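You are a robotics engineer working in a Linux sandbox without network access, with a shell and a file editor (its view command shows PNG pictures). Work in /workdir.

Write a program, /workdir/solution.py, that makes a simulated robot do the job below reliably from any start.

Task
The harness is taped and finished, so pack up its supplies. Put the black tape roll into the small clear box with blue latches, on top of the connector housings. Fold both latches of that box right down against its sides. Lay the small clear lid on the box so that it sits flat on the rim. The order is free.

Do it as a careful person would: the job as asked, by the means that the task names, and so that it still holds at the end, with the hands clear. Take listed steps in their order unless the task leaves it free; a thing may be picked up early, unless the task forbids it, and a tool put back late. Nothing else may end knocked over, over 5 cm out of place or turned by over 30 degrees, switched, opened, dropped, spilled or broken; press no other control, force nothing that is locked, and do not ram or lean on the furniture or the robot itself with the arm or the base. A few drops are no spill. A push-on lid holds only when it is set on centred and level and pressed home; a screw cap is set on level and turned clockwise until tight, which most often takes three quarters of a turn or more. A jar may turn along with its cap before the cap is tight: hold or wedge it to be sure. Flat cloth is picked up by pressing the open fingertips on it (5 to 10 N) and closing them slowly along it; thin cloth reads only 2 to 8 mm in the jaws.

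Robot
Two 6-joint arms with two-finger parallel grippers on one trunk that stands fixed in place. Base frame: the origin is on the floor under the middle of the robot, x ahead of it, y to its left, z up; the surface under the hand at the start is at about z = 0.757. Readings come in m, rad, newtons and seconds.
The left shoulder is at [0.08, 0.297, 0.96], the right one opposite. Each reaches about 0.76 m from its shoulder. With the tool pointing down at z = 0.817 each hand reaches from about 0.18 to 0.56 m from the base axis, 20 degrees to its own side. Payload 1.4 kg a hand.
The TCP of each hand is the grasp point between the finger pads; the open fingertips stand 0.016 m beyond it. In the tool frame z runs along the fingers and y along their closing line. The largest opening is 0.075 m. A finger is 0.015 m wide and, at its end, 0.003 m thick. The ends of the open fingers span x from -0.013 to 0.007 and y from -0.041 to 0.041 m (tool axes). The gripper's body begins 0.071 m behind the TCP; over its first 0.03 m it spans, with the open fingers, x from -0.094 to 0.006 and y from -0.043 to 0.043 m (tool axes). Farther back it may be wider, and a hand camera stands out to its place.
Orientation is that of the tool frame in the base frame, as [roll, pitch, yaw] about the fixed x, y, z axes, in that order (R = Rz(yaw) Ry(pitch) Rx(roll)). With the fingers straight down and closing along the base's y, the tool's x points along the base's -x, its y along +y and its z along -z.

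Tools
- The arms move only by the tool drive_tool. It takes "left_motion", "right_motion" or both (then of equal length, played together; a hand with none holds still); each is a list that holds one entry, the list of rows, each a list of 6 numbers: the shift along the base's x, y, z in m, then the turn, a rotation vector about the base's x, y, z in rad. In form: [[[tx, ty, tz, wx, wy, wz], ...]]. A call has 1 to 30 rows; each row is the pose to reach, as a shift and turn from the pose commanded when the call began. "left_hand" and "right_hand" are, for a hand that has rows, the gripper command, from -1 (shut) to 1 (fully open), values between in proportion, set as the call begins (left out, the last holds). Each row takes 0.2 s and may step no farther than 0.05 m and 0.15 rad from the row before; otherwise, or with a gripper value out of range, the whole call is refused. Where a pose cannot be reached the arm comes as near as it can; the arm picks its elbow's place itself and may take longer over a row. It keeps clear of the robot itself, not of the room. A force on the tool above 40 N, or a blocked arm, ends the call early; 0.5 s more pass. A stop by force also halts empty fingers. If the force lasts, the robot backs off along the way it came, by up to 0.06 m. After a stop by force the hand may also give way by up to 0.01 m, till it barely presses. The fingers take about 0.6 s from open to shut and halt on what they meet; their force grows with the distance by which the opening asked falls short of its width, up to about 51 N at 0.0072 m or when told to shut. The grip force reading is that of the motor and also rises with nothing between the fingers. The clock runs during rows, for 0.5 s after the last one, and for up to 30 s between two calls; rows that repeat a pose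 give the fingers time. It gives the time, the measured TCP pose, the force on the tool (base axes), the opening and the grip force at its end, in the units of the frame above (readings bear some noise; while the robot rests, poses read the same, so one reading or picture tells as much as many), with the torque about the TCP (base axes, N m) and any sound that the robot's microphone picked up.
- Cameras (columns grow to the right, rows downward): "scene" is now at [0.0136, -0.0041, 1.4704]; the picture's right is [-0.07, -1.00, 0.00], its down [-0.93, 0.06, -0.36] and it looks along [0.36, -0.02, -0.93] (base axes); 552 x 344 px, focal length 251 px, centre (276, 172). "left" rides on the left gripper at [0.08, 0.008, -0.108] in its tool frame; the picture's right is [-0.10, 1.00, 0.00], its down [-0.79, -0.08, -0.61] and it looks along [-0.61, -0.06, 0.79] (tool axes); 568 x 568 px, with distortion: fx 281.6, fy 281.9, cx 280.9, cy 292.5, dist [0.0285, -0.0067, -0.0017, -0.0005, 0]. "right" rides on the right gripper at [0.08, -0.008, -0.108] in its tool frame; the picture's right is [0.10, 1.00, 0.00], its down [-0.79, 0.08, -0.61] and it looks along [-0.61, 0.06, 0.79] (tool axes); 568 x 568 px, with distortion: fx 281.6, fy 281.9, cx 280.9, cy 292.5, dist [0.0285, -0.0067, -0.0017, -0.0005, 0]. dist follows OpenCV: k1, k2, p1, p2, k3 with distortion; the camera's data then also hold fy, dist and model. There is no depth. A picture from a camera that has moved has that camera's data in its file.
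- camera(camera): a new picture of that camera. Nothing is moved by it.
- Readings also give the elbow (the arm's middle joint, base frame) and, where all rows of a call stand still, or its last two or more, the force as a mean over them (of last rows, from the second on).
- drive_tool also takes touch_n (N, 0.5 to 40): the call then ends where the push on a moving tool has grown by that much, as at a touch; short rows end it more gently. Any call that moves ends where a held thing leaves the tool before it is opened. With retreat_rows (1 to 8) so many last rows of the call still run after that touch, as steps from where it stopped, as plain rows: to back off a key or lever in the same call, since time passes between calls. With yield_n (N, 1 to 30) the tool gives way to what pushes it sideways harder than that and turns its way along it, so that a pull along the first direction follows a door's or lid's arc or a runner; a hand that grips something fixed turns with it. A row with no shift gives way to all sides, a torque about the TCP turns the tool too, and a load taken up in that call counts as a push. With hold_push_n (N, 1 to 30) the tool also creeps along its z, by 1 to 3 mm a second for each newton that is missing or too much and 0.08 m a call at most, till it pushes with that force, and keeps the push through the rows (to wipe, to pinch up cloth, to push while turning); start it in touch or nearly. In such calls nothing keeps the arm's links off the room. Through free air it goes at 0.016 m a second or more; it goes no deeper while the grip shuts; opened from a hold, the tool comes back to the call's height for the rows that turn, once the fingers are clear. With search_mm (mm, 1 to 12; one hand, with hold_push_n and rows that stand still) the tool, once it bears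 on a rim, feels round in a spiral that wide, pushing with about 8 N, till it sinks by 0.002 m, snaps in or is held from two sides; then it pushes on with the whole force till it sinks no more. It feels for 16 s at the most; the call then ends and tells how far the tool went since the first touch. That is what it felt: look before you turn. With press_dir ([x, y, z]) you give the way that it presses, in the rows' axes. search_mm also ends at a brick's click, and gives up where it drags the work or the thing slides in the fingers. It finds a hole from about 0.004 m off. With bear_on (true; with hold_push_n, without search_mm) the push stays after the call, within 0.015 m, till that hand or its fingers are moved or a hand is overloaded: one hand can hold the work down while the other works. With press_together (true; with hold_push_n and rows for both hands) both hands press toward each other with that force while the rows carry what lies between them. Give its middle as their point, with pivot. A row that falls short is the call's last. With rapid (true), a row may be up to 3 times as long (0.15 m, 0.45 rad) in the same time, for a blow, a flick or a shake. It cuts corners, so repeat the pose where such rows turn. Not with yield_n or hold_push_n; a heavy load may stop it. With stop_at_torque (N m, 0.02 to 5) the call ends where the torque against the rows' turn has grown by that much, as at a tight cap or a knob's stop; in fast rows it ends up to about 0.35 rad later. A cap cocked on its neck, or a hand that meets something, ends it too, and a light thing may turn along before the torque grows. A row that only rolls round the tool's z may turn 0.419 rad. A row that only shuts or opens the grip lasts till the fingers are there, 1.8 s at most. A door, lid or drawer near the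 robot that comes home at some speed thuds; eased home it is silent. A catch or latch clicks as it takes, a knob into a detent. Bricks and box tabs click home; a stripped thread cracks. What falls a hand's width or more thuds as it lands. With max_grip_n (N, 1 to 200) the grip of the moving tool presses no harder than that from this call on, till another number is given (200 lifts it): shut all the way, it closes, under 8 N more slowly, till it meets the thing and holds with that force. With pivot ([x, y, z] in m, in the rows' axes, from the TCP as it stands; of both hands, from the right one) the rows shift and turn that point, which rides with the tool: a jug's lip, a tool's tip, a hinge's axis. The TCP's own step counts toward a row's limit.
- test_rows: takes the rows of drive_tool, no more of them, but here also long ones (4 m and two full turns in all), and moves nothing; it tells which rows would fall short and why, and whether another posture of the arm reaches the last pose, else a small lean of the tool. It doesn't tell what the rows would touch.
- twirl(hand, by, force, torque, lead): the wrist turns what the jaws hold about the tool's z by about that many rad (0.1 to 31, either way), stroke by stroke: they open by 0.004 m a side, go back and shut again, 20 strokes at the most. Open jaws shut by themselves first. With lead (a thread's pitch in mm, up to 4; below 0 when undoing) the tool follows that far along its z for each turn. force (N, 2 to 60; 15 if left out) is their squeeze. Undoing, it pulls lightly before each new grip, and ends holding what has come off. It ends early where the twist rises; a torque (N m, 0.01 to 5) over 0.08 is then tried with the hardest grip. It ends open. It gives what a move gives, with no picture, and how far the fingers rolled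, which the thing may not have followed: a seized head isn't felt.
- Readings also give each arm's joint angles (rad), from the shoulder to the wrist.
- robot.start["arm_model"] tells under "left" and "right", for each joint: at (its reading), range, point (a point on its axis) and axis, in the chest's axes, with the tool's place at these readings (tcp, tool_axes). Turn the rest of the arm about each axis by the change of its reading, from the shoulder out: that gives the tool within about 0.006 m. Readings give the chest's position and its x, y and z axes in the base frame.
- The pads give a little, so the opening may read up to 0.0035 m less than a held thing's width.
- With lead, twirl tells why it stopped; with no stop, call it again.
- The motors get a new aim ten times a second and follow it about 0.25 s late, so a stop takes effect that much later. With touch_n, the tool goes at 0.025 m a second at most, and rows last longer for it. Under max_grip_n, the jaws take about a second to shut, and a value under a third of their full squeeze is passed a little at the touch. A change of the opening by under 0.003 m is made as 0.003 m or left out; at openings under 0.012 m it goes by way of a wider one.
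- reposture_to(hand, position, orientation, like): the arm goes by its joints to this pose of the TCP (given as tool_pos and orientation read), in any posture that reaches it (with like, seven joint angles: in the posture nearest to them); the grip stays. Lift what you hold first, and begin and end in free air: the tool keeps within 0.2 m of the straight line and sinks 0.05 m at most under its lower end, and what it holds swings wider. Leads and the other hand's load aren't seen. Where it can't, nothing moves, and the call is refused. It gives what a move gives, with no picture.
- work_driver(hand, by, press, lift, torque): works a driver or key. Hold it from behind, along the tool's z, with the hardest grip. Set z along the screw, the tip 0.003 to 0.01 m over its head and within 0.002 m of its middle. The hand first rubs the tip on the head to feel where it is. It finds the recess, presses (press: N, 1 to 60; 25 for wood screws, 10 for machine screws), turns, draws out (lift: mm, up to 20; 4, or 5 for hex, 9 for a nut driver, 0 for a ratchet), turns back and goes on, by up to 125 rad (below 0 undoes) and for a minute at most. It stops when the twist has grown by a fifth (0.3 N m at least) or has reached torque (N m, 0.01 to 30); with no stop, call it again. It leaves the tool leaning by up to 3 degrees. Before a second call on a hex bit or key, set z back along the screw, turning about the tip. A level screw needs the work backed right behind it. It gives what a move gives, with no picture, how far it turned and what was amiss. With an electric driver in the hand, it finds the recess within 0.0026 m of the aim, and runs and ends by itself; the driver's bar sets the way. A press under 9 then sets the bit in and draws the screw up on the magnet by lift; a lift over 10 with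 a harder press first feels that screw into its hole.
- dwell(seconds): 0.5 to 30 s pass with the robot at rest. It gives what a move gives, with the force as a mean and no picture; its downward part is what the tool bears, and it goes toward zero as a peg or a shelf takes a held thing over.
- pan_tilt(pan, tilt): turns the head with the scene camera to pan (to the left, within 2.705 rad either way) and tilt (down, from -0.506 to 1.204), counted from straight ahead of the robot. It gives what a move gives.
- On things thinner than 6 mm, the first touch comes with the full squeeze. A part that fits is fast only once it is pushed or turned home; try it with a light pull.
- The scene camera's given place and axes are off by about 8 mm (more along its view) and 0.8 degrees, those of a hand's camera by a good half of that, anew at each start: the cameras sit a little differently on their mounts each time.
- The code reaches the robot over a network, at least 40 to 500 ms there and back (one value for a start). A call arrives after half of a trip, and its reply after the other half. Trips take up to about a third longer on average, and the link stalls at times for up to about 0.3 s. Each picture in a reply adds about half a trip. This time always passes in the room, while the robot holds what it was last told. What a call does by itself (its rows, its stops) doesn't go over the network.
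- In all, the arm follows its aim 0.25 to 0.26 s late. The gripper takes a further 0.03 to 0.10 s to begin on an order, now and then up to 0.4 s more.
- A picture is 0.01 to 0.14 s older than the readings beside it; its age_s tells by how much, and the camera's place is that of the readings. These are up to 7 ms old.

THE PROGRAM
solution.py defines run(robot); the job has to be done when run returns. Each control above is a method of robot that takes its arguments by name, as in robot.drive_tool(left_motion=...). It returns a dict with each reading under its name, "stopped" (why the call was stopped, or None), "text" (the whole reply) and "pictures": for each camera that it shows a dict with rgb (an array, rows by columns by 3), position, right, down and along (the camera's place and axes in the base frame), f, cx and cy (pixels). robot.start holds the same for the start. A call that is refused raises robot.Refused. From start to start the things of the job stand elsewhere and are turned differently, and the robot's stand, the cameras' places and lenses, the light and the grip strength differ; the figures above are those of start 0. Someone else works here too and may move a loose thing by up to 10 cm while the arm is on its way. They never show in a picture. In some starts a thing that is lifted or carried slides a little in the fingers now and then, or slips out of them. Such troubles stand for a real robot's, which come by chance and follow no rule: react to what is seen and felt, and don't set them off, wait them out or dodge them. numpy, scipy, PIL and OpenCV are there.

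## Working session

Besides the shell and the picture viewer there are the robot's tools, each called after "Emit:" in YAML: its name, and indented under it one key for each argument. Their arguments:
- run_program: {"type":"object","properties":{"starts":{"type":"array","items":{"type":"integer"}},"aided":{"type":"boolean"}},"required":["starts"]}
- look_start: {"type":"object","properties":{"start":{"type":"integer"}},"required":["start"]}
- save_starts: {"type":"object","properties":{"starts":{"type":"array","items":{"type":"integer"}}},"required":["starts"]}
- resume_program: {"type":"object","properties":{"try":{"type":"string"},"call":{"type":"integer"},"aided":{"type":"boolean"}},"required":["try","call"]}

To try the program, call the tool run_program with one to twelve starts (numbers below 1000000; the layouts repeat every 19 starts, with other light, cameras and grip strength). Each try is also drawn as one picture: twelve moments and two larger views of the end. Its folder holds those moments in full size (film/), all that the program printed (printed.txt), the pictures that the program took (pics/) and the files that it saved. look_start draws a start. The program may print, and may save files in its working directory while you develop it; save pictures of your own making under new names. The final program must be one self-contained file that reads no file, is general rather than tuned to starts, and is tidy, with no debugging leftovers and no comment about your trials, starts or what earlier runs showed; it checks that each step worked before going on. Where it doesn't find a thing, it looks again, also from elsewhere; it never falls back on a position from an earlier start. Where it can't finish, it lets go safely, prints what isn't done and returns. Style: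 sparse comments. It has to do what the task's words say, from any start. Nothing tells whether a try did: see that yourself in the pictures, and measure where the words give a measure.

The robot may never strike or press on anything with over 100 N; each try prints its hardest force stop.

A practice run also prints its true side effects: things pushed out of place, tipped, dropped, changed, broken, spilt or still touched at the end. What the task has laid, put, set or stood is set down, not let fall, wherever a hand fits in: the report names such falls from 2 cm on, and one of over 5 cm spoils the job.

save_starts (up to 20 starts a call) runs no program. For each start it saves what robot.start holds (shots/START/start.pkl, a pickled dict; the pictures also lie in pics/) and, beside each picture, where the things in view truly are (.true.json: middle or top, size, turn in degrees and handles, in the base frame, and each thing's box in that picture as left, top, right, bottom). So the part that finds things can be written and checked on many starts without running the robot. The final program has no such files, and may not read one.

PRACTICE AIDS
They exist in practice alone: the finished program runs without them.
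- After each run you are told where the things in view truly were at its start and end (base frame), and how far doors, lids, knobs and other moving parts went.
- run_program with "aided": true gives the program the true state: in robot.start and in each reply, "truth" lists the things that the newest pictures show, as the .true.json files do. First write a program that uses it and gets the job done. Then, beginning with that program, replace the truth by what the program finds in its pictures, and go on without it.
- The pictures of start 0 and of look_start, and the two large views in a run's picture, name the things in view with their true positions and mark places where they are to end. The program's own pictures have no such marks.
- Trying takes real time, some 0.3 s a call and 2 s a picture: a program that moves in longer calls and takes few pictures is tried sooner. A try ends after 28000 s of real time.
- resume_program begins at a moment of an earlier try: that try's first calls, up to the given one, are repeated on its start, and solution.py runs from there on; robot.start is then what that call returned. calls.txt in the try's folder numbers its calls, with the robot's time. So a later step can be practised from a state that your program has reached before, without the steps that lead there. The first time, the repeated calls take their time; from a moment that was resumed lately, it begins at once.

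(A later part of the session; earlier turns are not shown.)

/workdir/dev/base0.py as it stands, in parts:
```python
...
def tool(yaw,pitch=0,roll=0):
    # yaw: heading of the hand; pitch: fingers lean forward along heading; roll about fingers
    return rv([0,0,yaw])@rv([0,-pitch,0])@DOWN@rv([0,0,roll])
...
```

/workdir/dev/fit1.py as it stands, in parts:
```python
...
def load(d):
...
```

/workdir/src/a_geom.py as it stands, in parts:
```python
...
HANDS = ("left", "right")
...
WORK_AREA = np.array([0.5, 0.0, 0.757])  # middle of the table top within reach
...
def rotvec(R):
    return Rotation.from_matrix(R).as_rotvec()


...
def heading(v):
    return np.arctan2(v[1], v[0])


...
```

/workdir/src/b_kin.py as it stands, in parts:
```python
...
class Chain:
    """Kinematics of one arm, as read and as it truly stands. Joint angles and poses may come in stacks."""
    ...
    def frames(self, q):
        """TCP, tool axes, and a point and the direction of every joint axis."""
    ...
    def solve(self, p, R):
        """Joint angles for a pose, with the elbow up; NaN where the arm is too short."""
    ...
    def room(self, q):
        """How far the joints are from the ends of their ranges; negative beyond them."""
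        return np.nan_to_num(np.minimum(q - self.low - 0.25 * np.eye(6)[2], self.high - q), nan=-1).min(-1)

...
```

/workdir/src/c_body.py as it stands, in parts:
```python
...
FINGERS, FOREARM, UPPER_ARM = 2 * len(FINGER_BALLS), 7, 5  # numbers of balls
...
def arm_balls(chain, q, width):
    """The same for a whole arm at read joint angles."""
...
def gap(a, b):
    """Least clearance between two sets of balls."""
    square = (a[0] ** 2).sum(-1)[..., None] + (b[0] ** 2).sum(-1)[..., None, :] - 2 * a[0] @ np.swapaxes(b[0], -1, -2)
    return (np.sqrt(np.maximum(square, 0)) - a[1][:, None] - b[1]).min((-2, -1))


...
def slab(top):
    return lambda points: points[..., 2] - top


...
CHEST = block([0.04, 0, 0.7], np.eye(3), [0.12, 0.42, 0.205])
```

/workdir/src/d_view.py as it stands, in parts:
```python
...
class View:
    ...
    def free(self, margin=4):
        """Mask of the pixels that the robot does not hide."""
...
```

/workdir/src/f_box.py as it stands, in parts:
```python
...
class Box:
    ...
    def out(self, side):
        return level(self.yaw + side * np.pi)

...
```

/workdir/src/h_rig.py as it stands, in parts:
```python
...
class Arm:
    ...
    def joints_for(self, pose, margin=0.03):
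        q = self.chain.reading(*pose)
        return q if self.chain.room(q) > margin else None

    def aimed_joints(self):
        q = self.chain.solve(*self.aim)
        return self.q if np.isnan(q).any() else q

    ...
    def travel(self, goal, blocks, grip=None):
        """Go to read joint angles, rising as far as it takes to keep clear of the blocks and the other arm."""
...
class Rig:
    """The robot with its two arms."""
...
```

```bash
cd /workdir; cat src/h_rig.py src/i_plan.py
```

```text
# ---------------------------------------------------------------- moving the arms

STICTION = np.array([0.004, 0.014, 0.008, 0.005, 0.004, 0.006])  # rad by which each joint trails its aim
ROW_SHIFT, ROW_TURN = 0.04, 0.12


class Setback(Exception):
    """A step that did not go as planned."""


def apart(a, b):
    """Distance and angle between two poses."""
    return np.linalg.norm(a[0] - b[0]), np.linalg.norm(rotvec(a[1] @ b[1].T))


def between(a, b, share):
    return a[0] + share * (b[0] - a[0]), rot(share * rotvec(b[1] @ a[1].T)) @ a[1]


def line(a, b, step):
    distance, angle = apart(a, b)
    n = int(max(1, np.ceil(distance / step), np.ceil(angle / (ROW_TURN * min(1, 0.3 + step / ROW_SHIFT)))))
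    return [between(a, b, (i + 1) / n) for i in range(n)]


def joint_path(route, step):
    return np.concatenate([np.linspace(a, b, 2 + int(np.abs(b - a).max() / step)) for a, b in zip(route, route[1:])])


def tip_of(pose):
    return pose[0] + pose[1] @ TIP


def opening(width):
    return 2 * width / 0.075 - 1


class Arm:
    """One arm. Its methods take and give true poses; `read` and `aim` are poses as the motors have them."""

    def __init__(self, rig, name):
        start = rig.robot.start
        self.rig, self.name, self.side = rig, name, 1 if name == "left" else -1
        self.chain = Chain(start["arm_model"][name], np.array(start["chest position"]))
        self.q, self.slack = np.array(start[name + "_joint angles"])[JOINTS], np.zeros(6)
        self.update(start)
        self.aim = self.read
        self.load = np.zeros((0, 4))  # balls in the tool frame
        self.rest = self.joints_for((np.array([0.2, 0.5 * self.side, 1.0]), tool(0.5 * self.side)))

    def update(self, reply):
        if self.name + "_tool_pos" not in reply:
            return
        q = np.array(reply[self.name + "_joint angles"])[JOINTS]
        self.slack = np.where(np.abs(q - self.q) > 0.0015, np.sign(q - self.q), self.slack)
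        self.q = q
        self.read = (np.array(reply[self.name + "_tool_pos"]),
                     Rotation.from_euler("xyz", reply[self.name + "_orientation"]).as_matrix())
        self.force, self.width = np.array(reply[self.name + "_force"]), reply[self.name + "_width"]

    @property
    def pose(self):
        return self.chain.carry(self.q, self.slack, *self.read)[:2]

    @property
    def tip(self):
        return tip_of(self.pose)

    def joints_for(self, pose, margin=0.03):
        q = self.chain.reading(*pose)
        return q if self.chain.room(q) > margin else None

    def aimed_joints(self):
        q = self.chain.solve(*self.aim)
        return self.q if np.isnan(q).any() else q

    def drive(self, aims, grip=None, **options):
        """Run through aims. True if nothing stopped the arm."""
        aims = list(aims)
        if grip is not None:
            options[self.name + "_hand"] = float(grip)
        while aims:
            p, R = self.aim
            n = next((i for i, aim in enumerate(aims[:30]) if apart(aim, self.aim)[1] > 1.4), 30)
            part, aims = aims[:n], aims[n:]
            rows = [np.r_[a[0] - p, rotvec(a[1] @ R.T)].tolist() for a in part]
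            reply = self.rig.call("drive_tool", **{self.name + "_motion": [rows]}, **options)
            self.aim = part[-1]
            if reply["stopped"] or ("out of reach" in reply["text"] and self.astray()):
                self.aim = self.read
                return False
        return True

    def astray(self):
        distance, angle = apart(self.aim, self.read)
        return distance > 0.018 or angle > 0.06

    def glide(self, *goals, pace=1.0, grip=None):
        """Move the aim through joint angles along straight lines of the joints."""
        aims, last = [], self.aim
        path = self.chain.frames(joint_path([self.aimed_joints(), *goals], 0.02 * pace))
        for i, aim in enumerate(zip(*path[:2])):
            distance, angle = apart(aim, last)
            if i == len(path[0]) - 1 or distance > 0.7 * pace * ROW_SHIFT or angle > 0.7 * pace * ROW_TURN:
                aims += line(last, aim, ROW_SHIFT)
                last = aim
        if not self.drive(aims + [last], grip):
            raise Setback(f"the {self.name} arm was stopped on its way")

    def balls(self, q):
        centres, radii = arm_balls(self.chain, q, self.width)
        p, R = self.chain.frames(q + self.chain.bend(q))[:2]
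        load = (p + self.chain.error[FOOT_SHIFT])[..., None, :] + self.load[:, :3] @ np.swapaxes(R, -1, -2)
        return np.concatenate([load, centres], -2), np.r_[self.load[:, 3], radii]

    def clearance(self, q, blocks):
        other, balls = self.rig.other(self), self.balls(q)
        return np.min([block_gap(some(balls, slice(-UPPER_ARM)), blocks), gap(balls, other.balls(other.q)),
                       own_gap(balls)], axis=0)

    def travel(self, goal, blocks, grip=None):
        """Go to read joint angles, rising as far as it takes to keep clear of the blocks and the other arm."""
        if self.astray():
            self.aim = self.read
        lift = -np.eye(6)[1]
        routes = [[self.q, self.q + first * lift, *via, goal + last * lift, goal] for via in ([], [self.rest])
                  for first in (0, 0.1, 0.25, 0.5) for last in (0, 0.1, 0.25, 0.5)]
        best = -np.inf, None
        for route in sorted(routes, key=lambda route: np.abs(np.diff(route, axis=0))[:, :3].sum()):
            path = joint_path(route, 0.03)
            clear, places = self.clearance(path, blocks), self.chain.frames(path)[0]
            need = np.min([clear[i] - 0.003 + 0.25 * np.linalg.norm(places - places[i], axis=1) for i in (0, -1)], 0)
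            spare = (clear - np.minimum(need, 0.04)).min()
            if spare > best[0] and self.chain.room(path).min() > min(0, self.chain.room(self.q)) - 0.01:
                best = spare, route
            if best[0] >= 0:
                break
        if best[0] < -0.015:
            raise Setback(f"there is no clear way for the {self.name} arm")
        arrival = next((goal - q for q in best[1][::-1] if (q != goal).any()), 0.0)
        self.glide(*best[1][1:-2], *best[1][-2:] + STICTION * np.clip(arrival / 0.02, -1, 1), grip=grip)

    def push(self, q, force, pace=0.25):
        """Aim so that the fingertips, once at joint angles q, push with a force."""
        self.glide(self.chain.strained(q, force), pace=pace)

    def aims_for(self, poses, step):
        aims, last, q = [], self.aim, self.q
        for pose in poses:
            new = self.joints_for(pose, -0.02)
            if new is None:
                raise Setback(f"a pose is out of the {self.name} arm's reach")
            aim = self.chain.frames(new + STICTION * np.clip((new - q) / 0.01, -1, 1))[:2]
            aims += line(last, aim, step)
            last, q = aim, new
        return aims

    def slide(self, *poses, step=0.02, grip=None, **options):
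        """Go through poses along straight lines. True if nothing stopped the arm."""
        return self.drive(self.aims_for(poses, step), grip, **options)

    def nudge(self, shift, step=0.02, grip=None, **options):
        return self.drive(line(self.aim, (self.aim[0] + shift, self.aim[1]), step), grip, **options)

    def hold(self, rows=1, grip=None, **options):
        return self.drive([self.aim] * rows, grip, **options)

    def settle(self, pose, tolerance=0.0015, tries=5):
        """Work off what the joints' friction leaves of the way to a pose. Returns the distance left."""
        goal = self.joints_for(pose, -0.02)
        for i in range(tries):
            distance, angle = apart(self.pose, pose)
            if goal is None or (distance < tolerance and angle < 8 * tolerance):
                break
            aimed, miss = self.aimed_joints(), goal - self.q
            way = np.sign(miss) * (np.abs(miss) > 0.0025)
            loose = np.clip(0.7 * STICTION - way * (aimed - self.q), 0, 1.5 * STICTION) * (i < 2)
            aimed = np.clip(aimed + way * (np.abs(miss) + loose), goal - 0.05, goal + 0.05)
            self.drive(line(self.aim, self.chain.frames(aimed)[:2], 0.01))
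        return apart(self.pose, pose)[0]

    def look(self):
        picture = self.rig.call("camera", camera=self.name)["pictures"][self.name]
        return View(picture, self.rig.arms, self)


class Rig:
    """The robot with its two arms."""

    def __init__(self, robot):
        self.robot = robot
        self.arms = self.left, self.right = [Arm(self, name) for name in HANDS]

    def call(self, control, **arguments):
        reply = getattr(self.robot, control)(**arguments)
        for arm in self.arms:
            arm.update(reply)
        return reply

    def other(self, arm):
        return self.right if arm is self.left else self.left

    def overview(self):
        return View(self.call("camera", camera="scene")["pictures"]["scene"], self.arms)


# ---------------------------------------------------------------- choosing poses

LEANS = np.radians(np.arange(-30, 71, 10))
Way = collections.namedtuple("Way", "cost arm poses q balls")


def shortfall(value, enough):
    return np.clip(1 - value / enough, 0, None) ** 2


def viewpoints(arm, targets, count, blocks, seed=0, height=(0.14, 0.22)):
    """A route of postures, as unlike each other as may be, from which the hand's camera sees the targets in turn."""
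    rng = np.random.default_rng(seed)
    poses = []
    for target in itertools.islice(itertools.cycle(targets), 600):
        facing = heading(target - arm.chain.points[0])
        R = tool(facing + rng.uniform(-0.4, 0.4), rng.uniform(-0.2, 0.6), rng.uniform(-1.3, 1.3))
        sight, eye = R @ [rng.uniform(-0.6, -0.3), rng.uniform(-0.25, 0.25), 1], R @ [0.08, 0, -0.108]
        poses.append((target + sight * (rng.uniform(*height) + eye[2]) / min(sight[2], -0.1) - eye, R))
    p, R = map(np.array, zip(*poses))
    q = arm.chain.reading(p, R)
    index = np.flatnonzero((arm.chain.room(q) > 0.1) & (p[:, 0] > 0.22) & (arm.side * p[:, 1] > -0.2))
    index = index[arm.clearance(q[index], blocks) > 0.04]
    if len(index) < 2 * count:
        return []
    scaled = q[index] / q[index].std(0) ** 0.7
    chosen = [0]
    while len(chosen) < count:
        novelty = np.linalg.norm(scaled[:, None] - scaled[chosen], axis=2).min(1)
        chosen.append((novelty * np.where((index - len(chosen)) % len(targets), 0.01, 1)).argmax())
    left, route = list(q[index[chosen]]), [arm.q]
    while left:
        route.append(left.pop(np.abs(left - route[-1]).max(1).argmin()))
    return route[1:]


def ways(arm, drafts, width, blocks, touched=(), force=np.zeros(3)):
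    """Of the drafts (cost, poses), those that the arm can follow, best first. The fingers may meet what is touched."""
    p, R = (np.array([[pose[i] for pose in poses] for _, poses in drafts]) for i in (0, 1))
    q = arm.chain.reading(p, R)
    room = np.minimum(arm.chain.room(q).min(1), arm.chain.room(arm.chain.strained(q[:, -1], force)) + 0.02)
    index = np.flatnonzero(room > 0.03)
    balls = arm_balls(arm.chain, q[index], width)
    fingers = block_gap(some(balls, slice(FINGERS)), blocks).min(1)
    rest = np.minimum(block_gap(some(balls, slice(FINGERS, -UPPER_ARM)), [*blocks, *touched]), own_gap(balls)).min(1)
    cost = shortfall(room[index], 0.2) + 2 * shortfall(fingers, 0.01) + 3 * shortfall(rest, 0.03)
    found = [Way(cost[j] + drafts[i][0], arm, drafts[i][1], q[i], (balls[0][j], balls[1]))
             for j, i in enumerate(index) if fingers[j] > 0.003 and rest[j] > 0.008]
    return sorted(found, key=lambda way: way.cost)


def pinch(tip, out, tilt, flip, lean):
    """Pose with the jaws across a wall, the hand tilted outward and leant along it, its lowest corner at tip."""
    along = np.cross(Z, out)
    turn = rot(tilt * along)
    R = turn @ tool(heading(along * flip), lean)
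    return tip + 0.007 * abs(np.sin(lean)) * turn[:, 2] - R @ TIP, R


def split(box, others, *touched):
    blocks = box.blocks()
    return [b for k, b in enumerate(blocks) if k not in touched] + others, [blocks[k] for k in touched]


def wall_ways(arm, box, others, side=None, turn=0.0):
    """Ways to pinch a short wall: far from one latch to hold the box down, or else to turn the box."""
    found = []
    for k in (1, 3):
        middle, axes, half = box.wall(k)
        drafts = []
        for flip, lean, away in itertools.product((1, -1), LEANS, (-0.012, 0, 0.012, 0.024, 0.034)):
            tip = middle + (half[2] - 0.02) * axes[:, 2] - away * box.out(side or 0)
            grasp = pinch(tip, level(box.yaw + k * np.pi / 2), BOX_DRAFT, flip, lean)
            poses = [shifted(grasp, 0.035 * axes[:, 2]), grasp]
            if side is None:
                poses += [turned(pose, box.centre, turn * Z) for pose in poses[::-1]]
            drafts.append((0.3 * lean ** 2 + 15 * abs(away - (0 if side is None else 0.034)), poses))
        if side is None:
            found += [way for way in ways(arm, drafts, 0.024, others)
                      if block_gap(way.balls, split(box, [], k)[0])[:2].min() > 0.006]
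        else:
            found += ways(arm, drafts, 0.024, *split(box, others, k), force=-10 * Z)
    return sorted(found, key=lambda way: way.cost)


def tilting_ways(arm, box, others, side):
    """Ways to pinch a latch that is still up and turn it outward about its hinge."""
    out, hinge, folded = box.out(side), box.hinge(side), max(box.folded[side], 0)
    along = np.cross(Z, out)
    drafts = []
    for flip, lean, shift, last in itertools.product((1, -1), LEANS, (-0.025, 0, 0.025), (0.9, 1.05, 1.2)):
        grasp = pinch(hinge + shift * along - 0.003 * out + 0.008 * Z, out, 0, flip, lean)
        poses = [turned(grasp, hinge, angle * along) for angle in np.linspace(folded, last, 4)]
        poses = [shifted(poses[0], 0.03 * rot(folded * along)[:, 2]), *poses,
                 shifted(poses[-1], 0.028 * rot(last * along)[:, 2])]
        drafts.append((0.3 * lean ** 2 + 10 * abs(shift) + 3 * (1.2 - last), poses))
    return ways(arm, drafts, 0.026, *split(box, others, 2 * side, 4 + side))


SWEEP_RADIUS, SWEEP_END, SQUEEZE_WIDTH = 0.018, 2.6, 0.058


def spoke(out, angle):
    """Direction from a hinge, at an angle outward from upright."""
    return np.sin(angle) * out + np.cos(angle) * Z


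def sweeping_ways(arm, box, others, side):
    """Ways to push a latch that stands out round its hinge with the shut fingers."""
    out, hinge, folded = box.out(side), box.hinge(side), box.folded[side]
    along = np.cross(Z, out)
    drafts = []
    for flip, lean, shift, tilt in itertools.product((1, -1), LEANS, (-0.025, 0, 0.025), (0.3, 0.5, 0.7, 0.9)):
        hub = pinch(hinge + shift * along - 0.003 * spoke(out, tilt + np.pi / 2), out, tilt, flip, lean)
        poses = [shifted(hub, SWEEP_RADIUS * spoke(out, angle)) for angle in (folded - 0.75, 1.9, SWEEP_END)]
        poses = [shifted(poses[0], 0.02 * spoke(out, tilt)), *poses, shifted(poses[-1], 0.03 * spoke(out, tilt))]
        drafts.append((0.5 * lean ** 2 + 10 * abs(shift) + 2 * abs(tilt - 0.7), poses))
    return ways(arm, drafts, 0.0, *split(box, others, 2 * side, 4 + side), force=-16 * Z)


def squeezing_ways(arm, box, others, side):
    """Ways to squeeze a latch that hangs down against its wall."""
    out, hinge = box.out(side), box.hinge(side)
    drafts = []
    for flip, lean, shift in itertools.product((1, -1), LEANS, (-0.025, 0, 0.025)):
        grasp = pinch(hinge + shift * np.cross(Z, out) - 0.003 * out - 0.014 * Z, out, 0.04, flip, lean)
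        drafts.append((0.5 * lean ** 2 + 20 * abs(shift), [shifted(grasp, 0.04 * Z), grasp]))
    return ways(arm, drafts, SQUEEZE_WIDTH, *split(box, others, 2 * side, 4 + side))


def paired(arms, work, box, others, side):
    """The best way to work on a latch with one hand, and a way to hold the box meanwhile with the other; or None."""
    least, best = np.inf, None
    for worker, holder in (arms, arms[::-1]):
        holds = wall_ways(holder, box, others, side)
        if not holds:
            continue
        balls = np.array([way.balls[0][-1] for way in holds]), holds[0].balls[1]
        costs = np.array([way.cost for way in holds])
        for way in work(worker, box, others, side)[:40]:
            if way.cost + costs[0] > least:
                break
            gaps = np.min([gap(balls, (centres, way.balls[1])) for centres in way.balls[0]], axis=0)
            total = np.where(gaps > 0.012, way.cost + costs + 3 * shortfall(gaps, 0.04), np.inf)
            if total.min() < least:
                least, best = total.min(), (way, holds[total.argmin()])
    return best
```

```bash
cd /workdir; cat src/j_job.py dev/build.sh dev/x_common.py dev/x6.py dev/x7.py
```

```text
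# ---------------------------------------------------------------- the job

class Job:
    def __init__(self, robot):
        self.rig = Rig(robot)
        self.arms = self.rig.arms
        self.table = WORK_AREA[2]
        self.box = self.tape = self.lid = self.tester = None
        self.holding = None

    def others(self, *apart_from, floor=0.012):
        """Obstacles other than the box. The floor allows for the leads and small parts that lie about."""
        things = [thing.obstacle() for thing in (self.tape, self.lid) if thing and thing not in apart_from]
        return [slab(self.table + floor), CHEST, self.tester, *things]

    def everything(self, *apart_from, floor=0.012):
        return self.others(*apart_from, floor=floor) + self.box.blocks()

    def understand(self, views):
        self.box = spot_box(views, self.table).refined(views, [0.01, 0.01, 0.003, 0.1, 0.01, 0.05, 0.05])
        self.tape = spot_tape(views, np.r_[0.53, -0.1, self.table + TAPE_HEIGHT], 0.4).refined(views)
        known = [self.box.obstacle(), self.tape.obstacle()]
        self.tester = find_tester(views, self.table, known)
        self.lid = spot_lid(views, np.r_[0.45, -0.1, self.table], 0.36, known + [self.tester]).refined(views)

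    def park(self, arm):
        arm.travel(arm.rest, self.everything())

    def come_to(self, way, width, folds=(0.02, 0.02)):
        """Bring a hand to the start of a way at the box, look, and return the poses for the box as it stands."""
        arm, old = way.arm, self.box
        arm.travel(way.q[0], self.everything(), opening(width))
        view = arm.look()
        self.box = old.refined([view], [0.004, 0.004, 0.0005, 0.03, 0.001, *folds])
        LOG('come_to', self, view, old)
        return [turned(shifted(pose, self.box.centre - old.centre), self.box.centre, (self.box.yaw - old.yaw) * Z)
                for pose in way.poses]

    def take_box(self, way):
        arm = way.arm
        poses = self.come_to(way, 0.024)
        arm.settle(poses[0], 0.003)
        arm.slide(poses[1], step=0.01)
        arm.settle(poses[1], 0.002, 2)
        self.holding = way
        arm.hold(5, -1, max_grip_n=30)
        LOG('took', self, arm)
        if not 0.001 < arm.width < 0.006:
            raise Setback("the fingers missed the wall of the box")
        return poses

    def leave_box(self):
        if self.holding:
            arm, self.holding = self.holding.arm, None
            arm.push(arm.q, np.zeros(3))
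            arm.hold(2, opening(0.024))
            arm.slide(shifted(arm.pose, 0.04 * Z))
            LOG('left', self, arm)

    def hold_box(self, work, side):
        """Hold the box down so that the other hand can work on a latch. Returns the way of that hand."""
        pair = paired(self.arms, work, self.box, self.others(), side)
        if pair is None:
            raise Setback("a latch is out of reach")
        way, hold = pair
        if self.holding and self.holding.arm is hold.arm:
            fits = [w for w in work(way.arm, self.box, self.others(), side) if w.cost < way.cost + 1.5
                    and gap(w.balls, hold.arm.balls(hold.arm.q)).min() > 0.015]
            if fits:
                return fits[0]
        self.leave_box()
        if gap(way.arm.balls(way.arm.q), hold.balls).min() < 0.08:
            self.park(way.arm)
        self.take_box(hold)
        hold.arm.push(hold.arm.q, -11 * Z)
        LOG('held', self, hold.arm)
        return way

    def tilt_latch(self, side):
        way = self.hold_box(tilting_ways, side)
        arm = way.arm
        over, *arc, clear = self.come_to(way, 0.026)
        arm.settle(over, 0.003)
        arm.slide(arc[0], step=0.01)
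        arm.settle(arc[0], 0.002, 3)
        arm.hold(5, -1, max_grip_n=30)
        LOG('pinched', self, arm, side)
        arm.slide(*arc[1:], step=0.005)
        LOG('tilted', self, arm, side)
        self.box.folded[side] = np.arcsin(-arm.pose[1][:, 1] @ Z * np.sign(arm.pose[1][:, 1] @ self.box.out(side)))
        arm.push(arm.q, np.zeros(3))
        arm.hold(2, opening(0.026))
        arm.slide(clear, shifted(clear, 0.02 * Z))
        LOG('cleared', self, arm, side)

    def sweep_latch(self, side):
        way = self.hold_box(sweeping_ways, side)
        arm, holder = way.arm, self.holding.arm
        over, first, _, last, clear = self.come_to(way, 0, 0.02 + 0.2 * np.eye(2)[side])
        out, held_at = self.box.out(side), holder.tip
        hub = shifted(last, -SWEEP_RADIUS * spoke(out, SWEEP_END))
        arm.settle(over, 0.003)
        arm.slide(first, step=0.01)
        arm.settle(first, 0.002, 3)
        angle, force = self.box.folded[side] - 0.5, 0
        while angle < SWEEP_END - 0.15 and force < 22:
            dragged = (holder.tip - held_at) * [1, 1, 0]
            goal = shifted(hub, dragged + SWEEP_RADIUS * spoke(out, min(angle + 0.35, SWEEP_END)))
            arm.push(arm.joints_for(goal, -0.1), force * spoke(out, 0.75 * angle + 0.625 * np.pi))
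            reached = arm.tip - tip_of(hub) - (holder.tip - held_at) * [1, 1, 0]
            angle, before = np.arctan2(reached @ out, reached[2]), angle
            LOG('press %d a %.0f r %.0f d %.0f' % (force, np.degrees(angle), 1e3 * np.hypot(reached @ out, reached[2]), 1e3 * dragged @ out), self, arm, side)
            force += 2.5 * (angle < before + 0.12)
        self.box.folded[side] = angle + 0.1
        arm.push(arm.q, np.zeros(3))
        LOG('eased', self, arm, side)
        arm.slide(shifted(arm.pose, clear[0] - last[0]), shifted(clear, 0.03 * Z))
        LOG('cleared', self, arm, side)

    def squeeze_latch(self, side):
        self.leave_box()
        way = min((way for arm in self.arms for way in squeezing_ways(arm, self.box, self.others(), side)[:1]),
                  key=lambda way: way.cost + np.abs(way.q[0] - way.arm.q).max())
        arm = way.arm
        self.park(self.rig.other(arm))
        over, grasp = self.come_to(way, SQUEEZE_WIDTH, 0.02 + 0.2 * np.eye(2)[side])
        arm.settle(over, 0.003)
        arm.slide(grasp, step=0.01)
        arm.settle(grasp, 0.002, 3)
        LOG('landed', self, arm, side)
        arm.hold(7, -1, max_grip_n=200)
        LOG('shut', self, arm, side)
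        arm.hold(2, opening(0.04))
        arm.slide(over)
        self.box.folded[side] = np.pi
        LOG('cleared', self, arm, side)
#!/bin/bash
# dev/build.sh xN : experiment build
cd /workdir; cat src/[a-z]_*.py dev/x_common.py dev/$1.py > solution.py; python3 -c "import ast;ast.parse(open('solution.py').read())"


# ---- dev helpers
import pickle, time, os
np.set_printoptions(precision=4, suppress=True, linewidth=170)
TRUTH = {}
_call = Rig.call
def _logged(self, control, **a):
    r = _call(self, control, **a)
    for t in r.get('truth', []) or []:
        TRUTH[t['name']] = t
    self.last = r
    self.ncalls = getattr(self, 'ncalls', 0) + 1
    if r.get('stopped'): print('   STOPPED', control, r['stopped'])
    for l in r.get('text', '').split('\n'):
        if l.strip() and not l.startswith(('left_', 'right_', 'time', 'chest', 'head pan', 'left joints allow', 'right joints allow')) and control != 'camera': print('   TEXT', self.ncalls, l[:260])
    return r
Rig.call = _logged
def seed_truth(robot):
    for t in robot.start.get('truth', []) or []: TRUTH[t['name']] = t
def tr(*ns):
    return ' | '.join(k[:11] + ' ' + ' '.join(str(t[f]) for f in (('now',) if 'now' in t else ('centre', 'yaw', 'tilt', 'foot_top_z')) if f in t) for n in ns for k, t in TRUTH.items() if n in k)
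def save_state(rig, name, **extra):
    pickle.dump(dict(arms=[(a.chain.error, a.aim, a.slack) for a in rig.arms], model=MODEL[0], truth=TRUTH, **extra), open(name, 'wb'))
MODEL = [None]
def load_state(robot, name):
    D = pickle.load(open(name, 'rb'))
    for k, v in D['model'].items(): robot.start.setdefault(k, v)
    rig = Rig(robot)
    for a, (e, aim, s) in zip(rig.arms, D['arms']): a.chain.error, a.aim, a.slack = np.r_[e, np.zeros(len(ERROR_MEAN) - len(e))], aim, s
    TRUTH.update(D['truth']); MODEL[0] = D['model']
    return rig, D
def _nm(c): return None if c is None else ('left' if c.points[0][1] > 0 else 'right')
def dump_views(views):
    return [dict(v.__dict__, chain=_nm(v.chain), cache={}, postures=[(_nm(c), q, w) for c, q, w in v.postures]) for v in views]
def undump_views(L, chains):
    out = []
    for d in L:
        v = View.__new__(View); v.__dict__.update(d); v.chain = chains.get(d['chain']); v.cache = {}
        if 'postures' in d: v.postures = [(chains[c], q, w) for c, q, w in d['postures']]
        else: v.postures = [(c, v.q if c is v.chain else c.solve(np.array([0.2, 0.5 * sg, 1.0]), tool(0.5 * sg)), 0.075) for c, sg in zip(chains.values(), (1, -1))]
        out.append(v)
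    return out
def resume(robot):
    """Job at the end of the saved survey of this start."""
    S = robot.__dict__.get('S', -1)
    if S < 0:
        T = {t['name']: t for t in robot.start['truth']}
        c = np.array(T['small parts box']['centre'])
        S = min(range(19), key=lambda s: np.linalg.norm(np.array(CENTRES[s]) - c[:2]))
    rig, D = load_state(robot, f'/workdir/cal/{S}.pkl')
    for a in rig.arms:
        if a.astray(): a.aim = a.read
    job = Job(robot); job.rig, job.arms, job.table = rig, rig.arms, D['table']
    job.views = undump_views(D['views'], {a.name: a.chain for a in rig.arms})[:-1]
    job.understand(job.views)
    b = TRUTH['small parts box']; OFF[:] = job.box.centre - np.r_[b['centre'][:2], b['foot_top_z'][0]]
    print('start', S)
    return job
OFF = np.zeros(3)
QUIET = [False]
def true_folds(box):
    L = [TRUTH[n + ' latch of the small parts box'] for n in ('left', 'right')]
    if (np.array(L[0]['pivot']) - L[1]['pivot']) @ box.out(0) < 0: L = L[::-1]
    return np.array([180 - l['now'] for l in L])
def box_err(box):
    b = TRUTH['small parts box']
    return 'err %.0f %.0f mm %.1f deg' % (*(box.centre - OFF - b['centre'])[:2] * 1e3, np.degrees(wrap(box.yaw - np.radians(b['yaw']), np.pi)))
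def LOG(label, job, a=None, b=None):
    t = TRUTH['small parts box']
    if label == 'come_to':
        print('%-8s %s -> %s folds %s true %s agree %s' % (label, box_err(b), box_err(job.box), np.degrees(job.box.folded).round(), true_folds(job.box).round(), [tuple(int(x) for x in job.box.agreement([a], s)) for s in (0, 1)]))
        return
    if QUIET[0] and label.split()[0] in ('press', 'landed', 'eased', 'pinched', 'took'): return
    a.look(); t = TRUTH['small parts box']
    s = ''
    if b is not None:
        p, R = a.pose; d = (p + R @ TIP - job.box.hinge(b)) * 1e3
        s = 'tip %.0f %.0f' % (d @ job.box.out(b), d[2])
    print('%-8s %s %s w %.1f F %s | folds %s box %s %s tilt %s' % (label, a.name[0], s, a.width * 1e3, a.force.round(), true_folds(job.box).round(), t['centre'][:2], t['yaw'], t['tilt']))
CENTRES = [[0.461, 0.145], [0.495, 0.202], [0.495, 0.106], [0.545, 0.105], [0.507, 0.088], [0.528, 0.022], [0.508, -0.075], [0.582, -0.033], [0.567, 0.039], [0.505, 0.004], [0.448, 0.125], [0.446, 0.063], [0.529, 0.042], [0.5, 0.105], [0.578, 0.053], [0.519, 0.046], [0.492, 0.118], [0.477, 0.028], [0.514, -0.105]]


def run(robot):
    seed_truth(robot); MODEL[0] = {k: robot.start[k] for k in ('arm_model', 'chest position')}
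    rig = Rig(robot)
    blocks = [slab(WORK_AREA[2] + 0.06), CHEST]
    for arm in rig.arms:
        arm.travel(arm.rest, blocks, 1)
    rig.call('pan_tilt', pan=0, tilt=0.95)
    scene = rig.overview()
    box = spot_box([scene], WORK_AREA[2])
    middle = box.centre if box else WORK_AREA
    views = []
    for arm, targets, n in ((rig.left, [middle, middle, WORK_AREA + [-0.1, 0, 0]], 12), (rig.right, [middle, WORK_AREA + [-0.12, -0.13, 0], WORK_AREA + [0.07, -0.2, 0]], 15)):
        for q in viewpoints(arm, targets, n, blocks):
            arm.travel(q, blocks); views.append(arm.look())
        arm.travel(arm.rest, blocks)
    scene2 = rig.overview()
    save_state(rig, 'state.pkl', views=dump_views(views + [scene]))
    print('calls', rig.ncalls, len(views), box is not None)


def run(robot):
    job = resume(robot)
    for side in (0, 1):
        try:
            job.tilt_latch(side)
            job.sweep_latch(side)
            job.squeeze_latch(side)
        except Setback as e:
            print('SETBACK', e)
    job.leave_box()
    for arm in job.arms: job.park(arm)
```

```bash
cd /workdir; cat runs/023_start0/printed.txt | tail -60; ls runs/023_start0 runs/016_start0; tail -15 runs/023_start0/calls.txt | cut -c1-300; cat dev/x8.py; cat dev/dry.py dev/fake.py dev/t32.py
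```

```text
start 0
come_to  err 0 0 mm 0.2 deg -> err 0 2 mm -0.7 deg folds [-0. -0.] true [0. 0.] agree [(1953, 2378), (12288, 12897)]
took     r  w 2.5 F [2. 1. 2.] | folds [0. 0.] box [0.459, 0.148] -127.0 tilt 1
held     r  w 2.5 F [ 3.  2. 10.] | folds [0. 0.] box [0.458, 0.148] -127.0 tilt 0
come_to  err 3 -1 mm 1.3 deg -> err 0 -0 mm -0.3 deg folds [1. 0.] true [0. 0.] agree [(1056, 2173), (3341, 5168)]
pinched  l tip -4 16 w 8.4 F [ 3. -0.  0.] | folds [0. 0.] box [0.458, 0.148] -127.0 tilt 0
tilted   l tip 15 8 w 8.7 F [2. 4. 0.] | folds [66.  0.] box [0.458, 0.148] -128.0 tilt 0
cleared  l tip 33 34 w 25.7 F [ 3.  2. -3.] | folds [66.  0.] box [0.458, 0.148] -128.0 tilt 0
come_to  err 0 -0 mm -0.3 deg -> err -0 -2 mm 0.8 deg folds [67.  1.] true [66.  0.] agree [(3022, 3677), (4020, 5787)]
press 0 a 43 r 20 d -0 l tip 14 19 w 0.0 F [-5. -1.  0.] | folds [66.  0.] box [0.457, 0.148] -128.0 tilt 0
press 2 a 57 r 20 d -0 l tip 17 16 w 0.0 F [-7. -3.  2.] | folds [66.  0.] box [0.457, 0.148] -128.0 tilt 0
press 2 a 57 r 20 d -0 l tip 17 15 w 0.0 F [-6. -3.  3.] | folds [66.  0.] box [0.457, 0.148] -128.0 tilt 0
press 5 a 61 r 20 d -0 l tip 18 14 w 0.0 F [ 0. -1.  6.] | folds [66.  0.] box [0.457, 0.148] -128.0 tilt 0
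press 7 a 66 r 20 d -0 l tip 18 13 w 0.0 F [-7. -4.  8.] | folds [67.  0.] box [0.457, 0.148] -128.0 tilt 0
press 10 a 94 r 24 d -0 l tip 24 3 w 0.0 F [-3. -3.  8.] | folds [96.  0.] box [0.457, 0.148] -128.0 tilt 0
press 10 a 121 r 26 d -0 l tip 22 -9 w 0.0 F [1. 1. 8.] | folds [125.   0.] box [0.457, 0.148] -128.0 tilt 0
press 10 a 137 r 24 d -0 l tip 16 -13 w 0.0 F [-3.  3.  7.] | folds [136.   0.] box [0.457, 0.148] -128.0 tilt 0
press 10 a 146 r 23 d -0 l tip 13 -15 w 0.0 F [8. 6. 8.] | folds [146.   0.] box [0.457, 0.148] -128.0 tilt 0
eased    l tip 13 -13 w 0.0 F [-4. -1.  1.] | folds [146.   0.] box [0.457, 0.148] -128.0 tilt 0
cleared  l tip 28 43 w 0.0 F [ 8.  2. -1.] | folds [146.   0.] box [0.457, 0.148] -128.0 tilt 0
left     r  w 23.6 F [ 1. -1. -2.] | folds [146.   0.] box [0.456, 0.148] -128.0 tilt 0
come_to  err 2 -2 mm 0.8 deg -> err 1 -0 mm 0.4 deg folds [145.  -1.] true [146.   0.] agree [(4540, 5352), (4429, 6338)]
landed   l tip -4 -15 w 58.0 F [ 2. -0.  1.] | folds [146.   0.] box [0.456, 0.148] -128.0 tilt 0
shut     l tip -3 -18 w 12.7 F [ 0. -0.  1.] | folds [180.   0.] box [0.457, 0.15] -127.0 tilt 0
cleared  l tip -3 24 w 39.7 F [ 1. -0. -2.] | folds [180.   0.] box [0.457, 0.15] -127.0 tilt 0
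come_to  err 0 -2 mm -0.6 deg -> err -1 2 mm -0.6 deg folds [179.   2.] true [180.   0.] agree [(3429, 4735), (12416, 13621)]
took     r  w 2.5 F [3. 2. 3.] | folds [180.   0.] box [0.457, 0.152] -128.0 tilt 1
held     r  w 2.5 F [6. 2. 9.] | folds [180.   0.] box [0.455, 0.152] -129.0 tilt 0
   TEXT 79 left hand out of reach, approached as far as the arm can: row 22 (row 22: the arm would meet the other arm; short by 0.022 m and 0.052 rad)
SETBACK the left arm was stopped on its way
left     r  w 23.6 F [ 5.  4. -2.] | folds [180.   0.] box [0.455, 0.152] -129.0 tilt 0
runs/016_start0:
calls.txt
film.png
printed.txt
solution.py
state.pkl

runs/023_start0:
calls.txt
film.png
printed.txt
solution.py
141 254.3 s drive_tool
142 255.9 s drive_tool
143 257.0 s drive_tool
144 259.6 s drive_tool
145 259.9 s camera
146 263.3 s drive_tool
147 263.6 s camera
148 269.1 s drive_tool
149 272.4 s drive_tool
150 273.8 s drive_tool
151 275.2 s drive_tool
152 275.5 s camera
153 280.1 s drive_tool
154 286.0 s drive_tool
155 287.4 s drive_tool


def run(robot):
    rig = Rig(robot)
    for arm in rig.arms: arm.travel(arm.rest, [slab(WORK_AREA[2] + 0.06), CHEST], 1)
    rig.call('pan_tilt', pan=0, tilt=0.95)
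    arm = rig.right; rng = np.random.default_rng(0); out = []
    q0 = arm.joints_for((np.array([0.42, -0.15, 0.92]), tool(0.4, 0.2)))
    arm.travel(q0, [slab(WORK_AREA[2] + 0.06), CHEST])
    while len(out) < 260:
        p = np.array([rng.uniform(0.1, 0.36), rng.uniform(-0.45, 0.2), rng.uniform(0.77, 1.05)])
        R = tool(heading(p - arm.chain.points[0]) + rng.uniform(-0.8, 0.8), rng.uniform(-0.5, 1.0), rng.uniform(-2, 2))
        q = arm.chain.solve(p, R)
        if not arm.chain.room(q) > 0.03: continue
        Q = np.linspace(arm.aimed_joints(), q, 31)[1:]
        P, RR = arm.chain.frames(Q)[:2]
        rows = [np.r_[a - arm.aim[0], rotvec(b @ arm.aim[1].T)].tolist() for a, b in zip(P, RR)]
        try: r = robot.test_rows(right_motion=[rows])
        except robot.Refused as e: print(e); continue
        out.append((Q, r['text']))
        if len(out) < 4: print(list(r), r['text'][:700])
    pickle.dump(out, open('tests.pkl', 'wb'))
import sys
exec(open('/workdir/solution.py').read()); exec(open('/workdir/dev/fake.py').read())
for s in map(int,sys.argv[1:]):
    r=Fake(s); r.S=s; D=pickle.load(open(f'/workdir/cal/{s}.pkl','rb'))
    for h,a in zip(HANDS,D['arms']): r.pose[h]=a[1]
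    r.start.update(r.reply()); LOG=lambda *a,**k:None; t=time.time()
    run(r); print('calls',r.n,'rows',r.rows,'%.0fs'%(time.time()-t))
"""Kinematic stand-in for the robot, to catch programming errors offline."""
class Fake:
    class Refused(Exception): pass
    def __init__(s, start):
        s.start = pickle.load(open(f'/workdir/shots/{start}/start.pkl', 'rb')); s.n = 0; s.rows = 0
        s.ch = {h: Chain(s.start['arm_model'][h], np.array(s.start['chest position'])) for h in HANDS}
        s.pose = {h: (np.array(s.start[h + '_tool_pos']), Rotation.from_euler('xyz', s.start[h + '_orientation']).as_matrix()) for h in HANDS}
        s.w = {h: 0.075 for h in HANDS}
    def reply(s, **k):
        s.n += 1; r = dict(stopped=None, text='', time=0, **k)
        for h in HANDS:
            q = np.zeros(7); q[JOINTS] = s.ch[h].solve(*s.pose[h]); assert np.isfinite(q).all()
            r.update({h + '_tool_pos': s.pose[h][0], h + '_orientation': Rotation.from_matrix(s.pose[h][1]).as_euler('xyz'), h + '_joint angles': q, h + '_force': [0, 0, 0], h + '_width': s.w[h]})
        return r
    def drive_tool(s, **k):
        for h in HANDS:
            if h + '_motion' in k:
                rows = np.array(k[h + '_motion'][0]); assert 1 <= len(rows) <= 30; s.rows += len(rows)
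                last = np.zeros(6)
                for row in rows:
                    assert np.linalg.norm(row[:3] - last[:3]) <= 0.05 and np.linalg.norm(rotvec(rot(row[3:]) @ rot(last[3:]).T)) <= 0.15, (row, last); last = row
                s.pose[h] = s.pose[h][0] + last[:3], rot(last[3:]) @ s.pose[h][1]
                if h + '_hand' in k: assert -1 <= k[h + '_hand'] <= 1; s.w[h] = max((k[h + '_hand'] + 1) / 2 * 0.075, 0.0025)
        return s.reply()
    def camera(s, camera): return s.reply(pictures={camera: s.start['pictures'][camera]})
    def pan_tilt(s, **k): return s.reply()
exec(open('dev/load.py').read());exec(open('dev/fake.py').read())
def offline(s):
    r=Fake(s); r.S=s; D=pickle.load(open(f'/workdir/cal/{s}.pkl','rb'))
    for h,a in zip(HANDS,D['arms']): r.pose[h]=a[1]
    r.start.update(r.reply());return resume(r)
if __name__=='__main__':
  for s in map(int,sys.argv[1:]):
    job=offline(s);b=job.box;o=[]
    for side in (0,1):
        def B(f):
            x=Box(b.centre,b.yaw,b.scale,[0,0]);x.folded[side]=f;return x
        for w,f in ((tilting_ways,0),(sweeping_ways,1.0)):
            p=paired(job.arms,w,B(f),job.others(),side);o.append('%s%.1f+%.1f'%(p[0].arm.name[0],p[0].cost,p[1].cost) if p else 'NONE')
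        o.append('/'.join('%.1f'%W[0].cost if W else '-' for W in [squeezing_ways(a,B(2.6),job.others(),side) for a in job.arms])+' (%.0f) |'%np.degrees(heading(b.out(side))))
    print(*o)
```

View /workdir/start0/pics/000_scene.png

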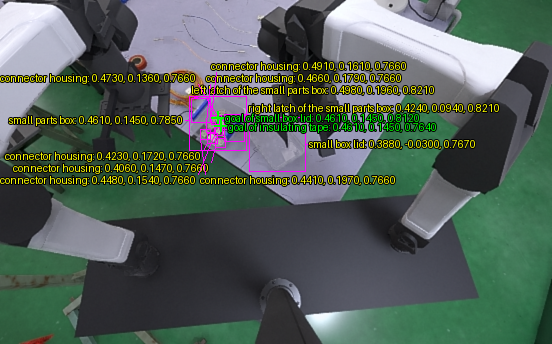

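```bash
cd /workdir; cat > dev/x9.py <<'EOF'


def run(robot):
    rig = Rig(robot)
    blocks = [slab(WORK_AREA[2] + 0.06), CHEST]
    for arm in rig.arms:
        arm.chain.error[:] = 0
        arm.travel(arm.joints_for((np.array([0.4, 0.3 * arm.side, 0.95]), tool(0, 0.2))), blocks, -0.4)
    rng = np.random.default_rng(0); out = []
    while len(out) < 300:
        c = np.array([rng.uniform(0.42, 0.58), rng.uniform(-0.12, 0.2), 0.83])
        qs = []
        for arm in rig.arms:
            p = c + [rng.uniform(-0.08, 0.08), rng.uniform(-0.08, 0.08), rng.uniform(0, 0.08)]
            R = tool(heading(p - arm.chain.points[0]) + rng.uniform(-1.5, 1.5), rng.uniform(-0.3, 1.0), rng.uniform(-2, 2))
            qs.append(arm.chain.solve(p, R))
        if not all(a.chain.room(q) > 0.05 for a, q in zip(rig.arms, qs)): continue
        s = np.linspace(0, 1, 200)
        Q = [a.aimed_joints() + s[:, None] * (q - a.aimed_joints()) for a, q in zip(rig.arms, qs)]
        g = gap(*[arm_balls(a.chain, q, a.width) for a, q in zip(rig.arms, Q)])
        if g.min() > 0.0: continue
        s0, s1 = s[(g < 0.08).argmax()], s[(g < max(g.min() + 1e-6, -0.015)).argmax()]
        s = np.r_[np.linspace(0, s0, 7)[1:-1], np.linspace(s0, s1, 25)]
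        Q = [a.aimed_joints() + s[:, None] * (q - a.aimed_joints()) for a, q in zip(rig.arms, qs)]
        k = {}
        for a, q in zip(rig.arms, Q):
            P, RR = a.chain.frames(q)[:2]
            k[a.name + '_motion'] = [[np.r_[x - a.aim[0], rotvec(y @ a.aim[1].T)].tolist() for x, y in zip(P, RR)]]
        try: r = robot.test_rows(**k)
        except robot.Refused as e: print(e); continue
        out.append((Q, r['text'], [a.width for a in rig.arms]))
        if len(out) < 3: print(list(r), r['text'][:500])
    pickle.dump((out, {k: robot.start[k] for k in ('arm_model', 'chest position')}), open('tests.pkl', 'wb'))
EOF
bash dev/build.sh x9
```

```text
(no output)
```

Emit:
run_program:
  starts: [0]
  aided: true

```text
start 0: the program ran to its end; ended at 105 s after 302 calls; force stops 0; side effects: none; picture: runs/024_start0/film.png
truly, at the start (base frame, m): left latch of the small parts box middle [0.498, 0.196, 0.821], turned to 180.0 degrees (shut 0.0, open 180.0); right latch of the small parts box middle [0.424, 0.094, 0.821], turned to 180.0 degrees (shut 0.0, open 180.0); insulating tape middle [0.48, -0.212, 0.766], turned 19.0 degrees; small parts box middle [0.461, 0.145, 0.785], turned -126.0 degrees; small box lid middle [0.388, -0.03, 0.767], turned 120.0 degrees; small box rim top [0.461, 0.145, 0.812], turned -126.0 degrees; connector housing middle [0.423, 0.172, 0.766], turned 141.0 degrees; connector housing middle [0.406, 0.147, 0.766], turned 162.0 degrees; connector housing middle [0.441, 0.197, 0.766], turned -125.0 degrees; connector housing middle [0.448, 0.154, 0.766], turned -107.0 degrees; connector housing middle [0.43, 0.13, 0.766], turned -27.0 degrees; connector housing middle [0.466, 0.179, 0.766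], turned 123.0 degrees; connector housing middle [0.473, 0.136, 0.766], turned -126.0 degrees; connector housing middle [0.455, 0.112, 0.766], turned -17.0 degrees; connector housing middle [0.491, 0.161, 0.766], turned 32.0 degrees; small black harness plug middle [0.504, 0.304, 0.76], turned 137.0 degrees
truly, at the end (base frame, m): left latch of the small parts box middle [0.498, 0.196, 0.821], turned to 180.0 degrees (shut 0.0, open 180.0); right latch of the small parts box middle [0.424, 0.094, 0.821], turned to 180.0 degrees (shut 0.0, open 180.0); insulating tape middle [0.48, -0.212, 0.766], turned 19.0 degrees; small parts box middle [0.461, 0.145, 0.785], turned -126.0 degrees; small box lid middle [0.388, -0.03, 0.767], turned 120.0 degrees; small box rim top [0.461, 0.145, 0.812], turned -126.0 degrees; connector housing middle [0.441, 0.197, 0.766], turned -125.0 degrees; small black harness plug middle [0.504, 0.304, 0.76], turned 137.0 degrees; connector housing middle [0.423, 0.172, 0.766], turned 141.0 degrees; connector housing middle [0.466, 0.179, 0.766], turned 123.0 degrees; black-sleeved harness branch middle [0.528, 0.269, 0.759]; connector housing middle [0.406, 0.147, 0.766], turned 162.0 degrees; connector housing middle [0.448, 0.154, 0.766], turned -107.0 degrees; 6-way harness connector middle [0.53, 0.22, 0.762], turned -129.0 degrees; connector housing middle [0.491, 0.161, 0.766], turned 32.0 degrees; connector housing middle [0.43, 0.13, 0.766], turned -27.0 degrees
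truly, parts that move: left latch of the small parts box turns from 0 (shut) to 180 (open) degrees: 180 at the start, 180 to 180 on the way, 180 at the end; right latch of the small parts box turns from 0 (shut) to 180 (open) degrees: 180 at the start, 180 to 180 on the way, 180 at the end
['stopped', 'text', 'every row is in reach', 'truth', 'pictures'] every row is in reach
['stopped', 'text', 'left hand would fall short', 'truth', 'pictures'] left hand would fall short: row 25 (row 25: the arm would meet the other arm; short by 0.005 m and 0.0 rad; another posture of the arm reaches the last pose)
```

```bash
cd /workdir; export OMP_NUM_THREADS=1 OPENBLAS_NUM_THREADS=1; cat dev/load.py; cat > dev/t33.py <<'EOF'
exec(open('dev/load.py').read())
import re
out,M=pickle.load(open('runs/024_start0/tests.pkl','rb'))
ch=[Chain(M['arm_model'][h],np.array(M['chest position'])) for h in HANDS]
for c in ch:c.error[:]=0
N=len(arm_balls(ch[0],out[0][0][0][0],0.02)[1])
names=['fin']*FINGERS+['rail']*12+['mot']*3+['h1','h2','h3','cam']+['m1','m2','wr','el']+['fa%d'%i for i in range(6)]+['ua']*5
assert len(names)==N
rows=[];free=[]
for Q,t,w in out:
    B=[arm_balls(c,q,x) for c,q,x in zip(ch,Q,w)]
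    m=[int(x) for x in re.findall(r'row (\d+): the arm would meet the other',t)]
    D=np.linalg.norm(B[0][0][:,:,None]-B[1][0][:,None],axis=-1)-B[0][1][:,None]-B[1][1]
    if m:
        i=min(m)-1;a,b=np.unravel_index(D[i].argmin(),D[i].shape)
        rows.append((round(D[i].min()*1e3),round(D[i-1].min()*1e3),names[a],names[b]))
    else: free.append((round(D.min()*1e3),t[:90]))
print(len(rows),len(free));print(collections.Counter(f[1][:60] for f in free).most_common(8))
print(sorted(rows,reverse=True)[:70]);print(np.percentile([r[0] for r in rows],[0,10,50,90,100]))
EOF
python3 dev/t33.py
```

```text
import sys,pickle,glob,time
exec(''.join(open(f).read() for f in sorted(glob.glob('/workdir/src/[a-z]_*.py')))+open('/workdir/dev/x_common.py').read())
sys.path.insert(0,'/workdir/dev');from mont import mont
np.set_printoptions(precision=1,suppress=True,linewidth=190)
def load_run(f):
    D=pickle.load(open(f,'rb'));ch={h:Chain(D['model']['arm_model'][h],np.array(D['model']['chest position'])) for h in HANDS}
    for h,a in zip(HANDS,D['arms']):ch[h].error=np.r_[a[0],np.zeros(len(ERROR_MEAN)-len(a[0]))]
    return D,ch,undump_views(D['views'],ch)
def bgr(v): return cv2.cvtColor(v.rgb if hasattr(v,'rgb') else v,cv2.COLOR_RGB2BGR)
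def load_cal(s):
    D,ch,V=load_run(f'/workdir/cal/{s}.pkl');b=Box(None,0);b.__dict__.update(D['box']);return D,ch,V[:-1],V[-1],b
def topview(views,centre,reach,step,gain=170):
    im,cnt=blend(views,relative,grid(centre,reach,step));return np.ascontiguousarray(np.clip(im*gain,0,255).astype(np.uint8)[::-1,::-1,::-1])
def toppx(p,centre,reach,step):
    n=round(reach/step);return (int(round(n-(p[1]-centre[1])/step)),int(round(n-(p[0]-centre[0])/step)))
def true_place(D,box,name):
    T=D['truth'];b=T['small parts box'];off=box.centre-np.r_[b['centre'][:2],b['foot_top_z'][0]]
    t=T[name];return np.r_[t['centre'][:2]+off[:2],D['table']],t
def crop(v,p,r=60,k=2.5):
    u,w=v.project(p);
    if not(0<u<v.rgb.shape[1] and 0<w<v.rgb.shape[0]):return None
    M=np.array([[k,0,k*(r-u)],[0,k,k*(r-w)]]);return cv2.warpAffine(bgr(v),M,(int(2*r*k),)*2,flags=cv2.INTER_CUBIC)
24 276
[('every row is in reach', 276)]
[(-2, 1, 'h1', 'm2'), (-3, 0, 'm2', 'm2'), (-3, 0, 'm2', 'm1'), (-5, -2, 'm1', 'm2'), (-7, -2, 'cam', 'mot'), (-9, -5, 'm2', 'm2'), (-9, -5, 'h2', 'm2'), (-9, -6, 'rail', 'm1'), (-9, -6, 'rail', 'h1'), (-10, -6, 'm2', 'm1'), (-10, -10, 'mot', 'm2'), (-11, -7, 'm1', 'm2'), (-11, -8, 'm2', 'mot'), (-12, -8, 'm2', 'm2'), (-13, -9, 'fin', 'fin'), (-14, -10, 'fin', 'rail'), (-15, -11, 'm2', 'fa1'), (-15, -12, 'm2', 'm1'), (-16, -12, 'm2', 'm2'), (-16, -12, 'fin', 'fin'), (-16, -12, 'cam', 'rail'), (-16, -13, 'mot', 'cam'), (-16, -13, 'm2', 'm1'), (-17, -13, 'm2', 'm1')]
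[-17.  -16.  -11.   -3.6  -2. ]
```

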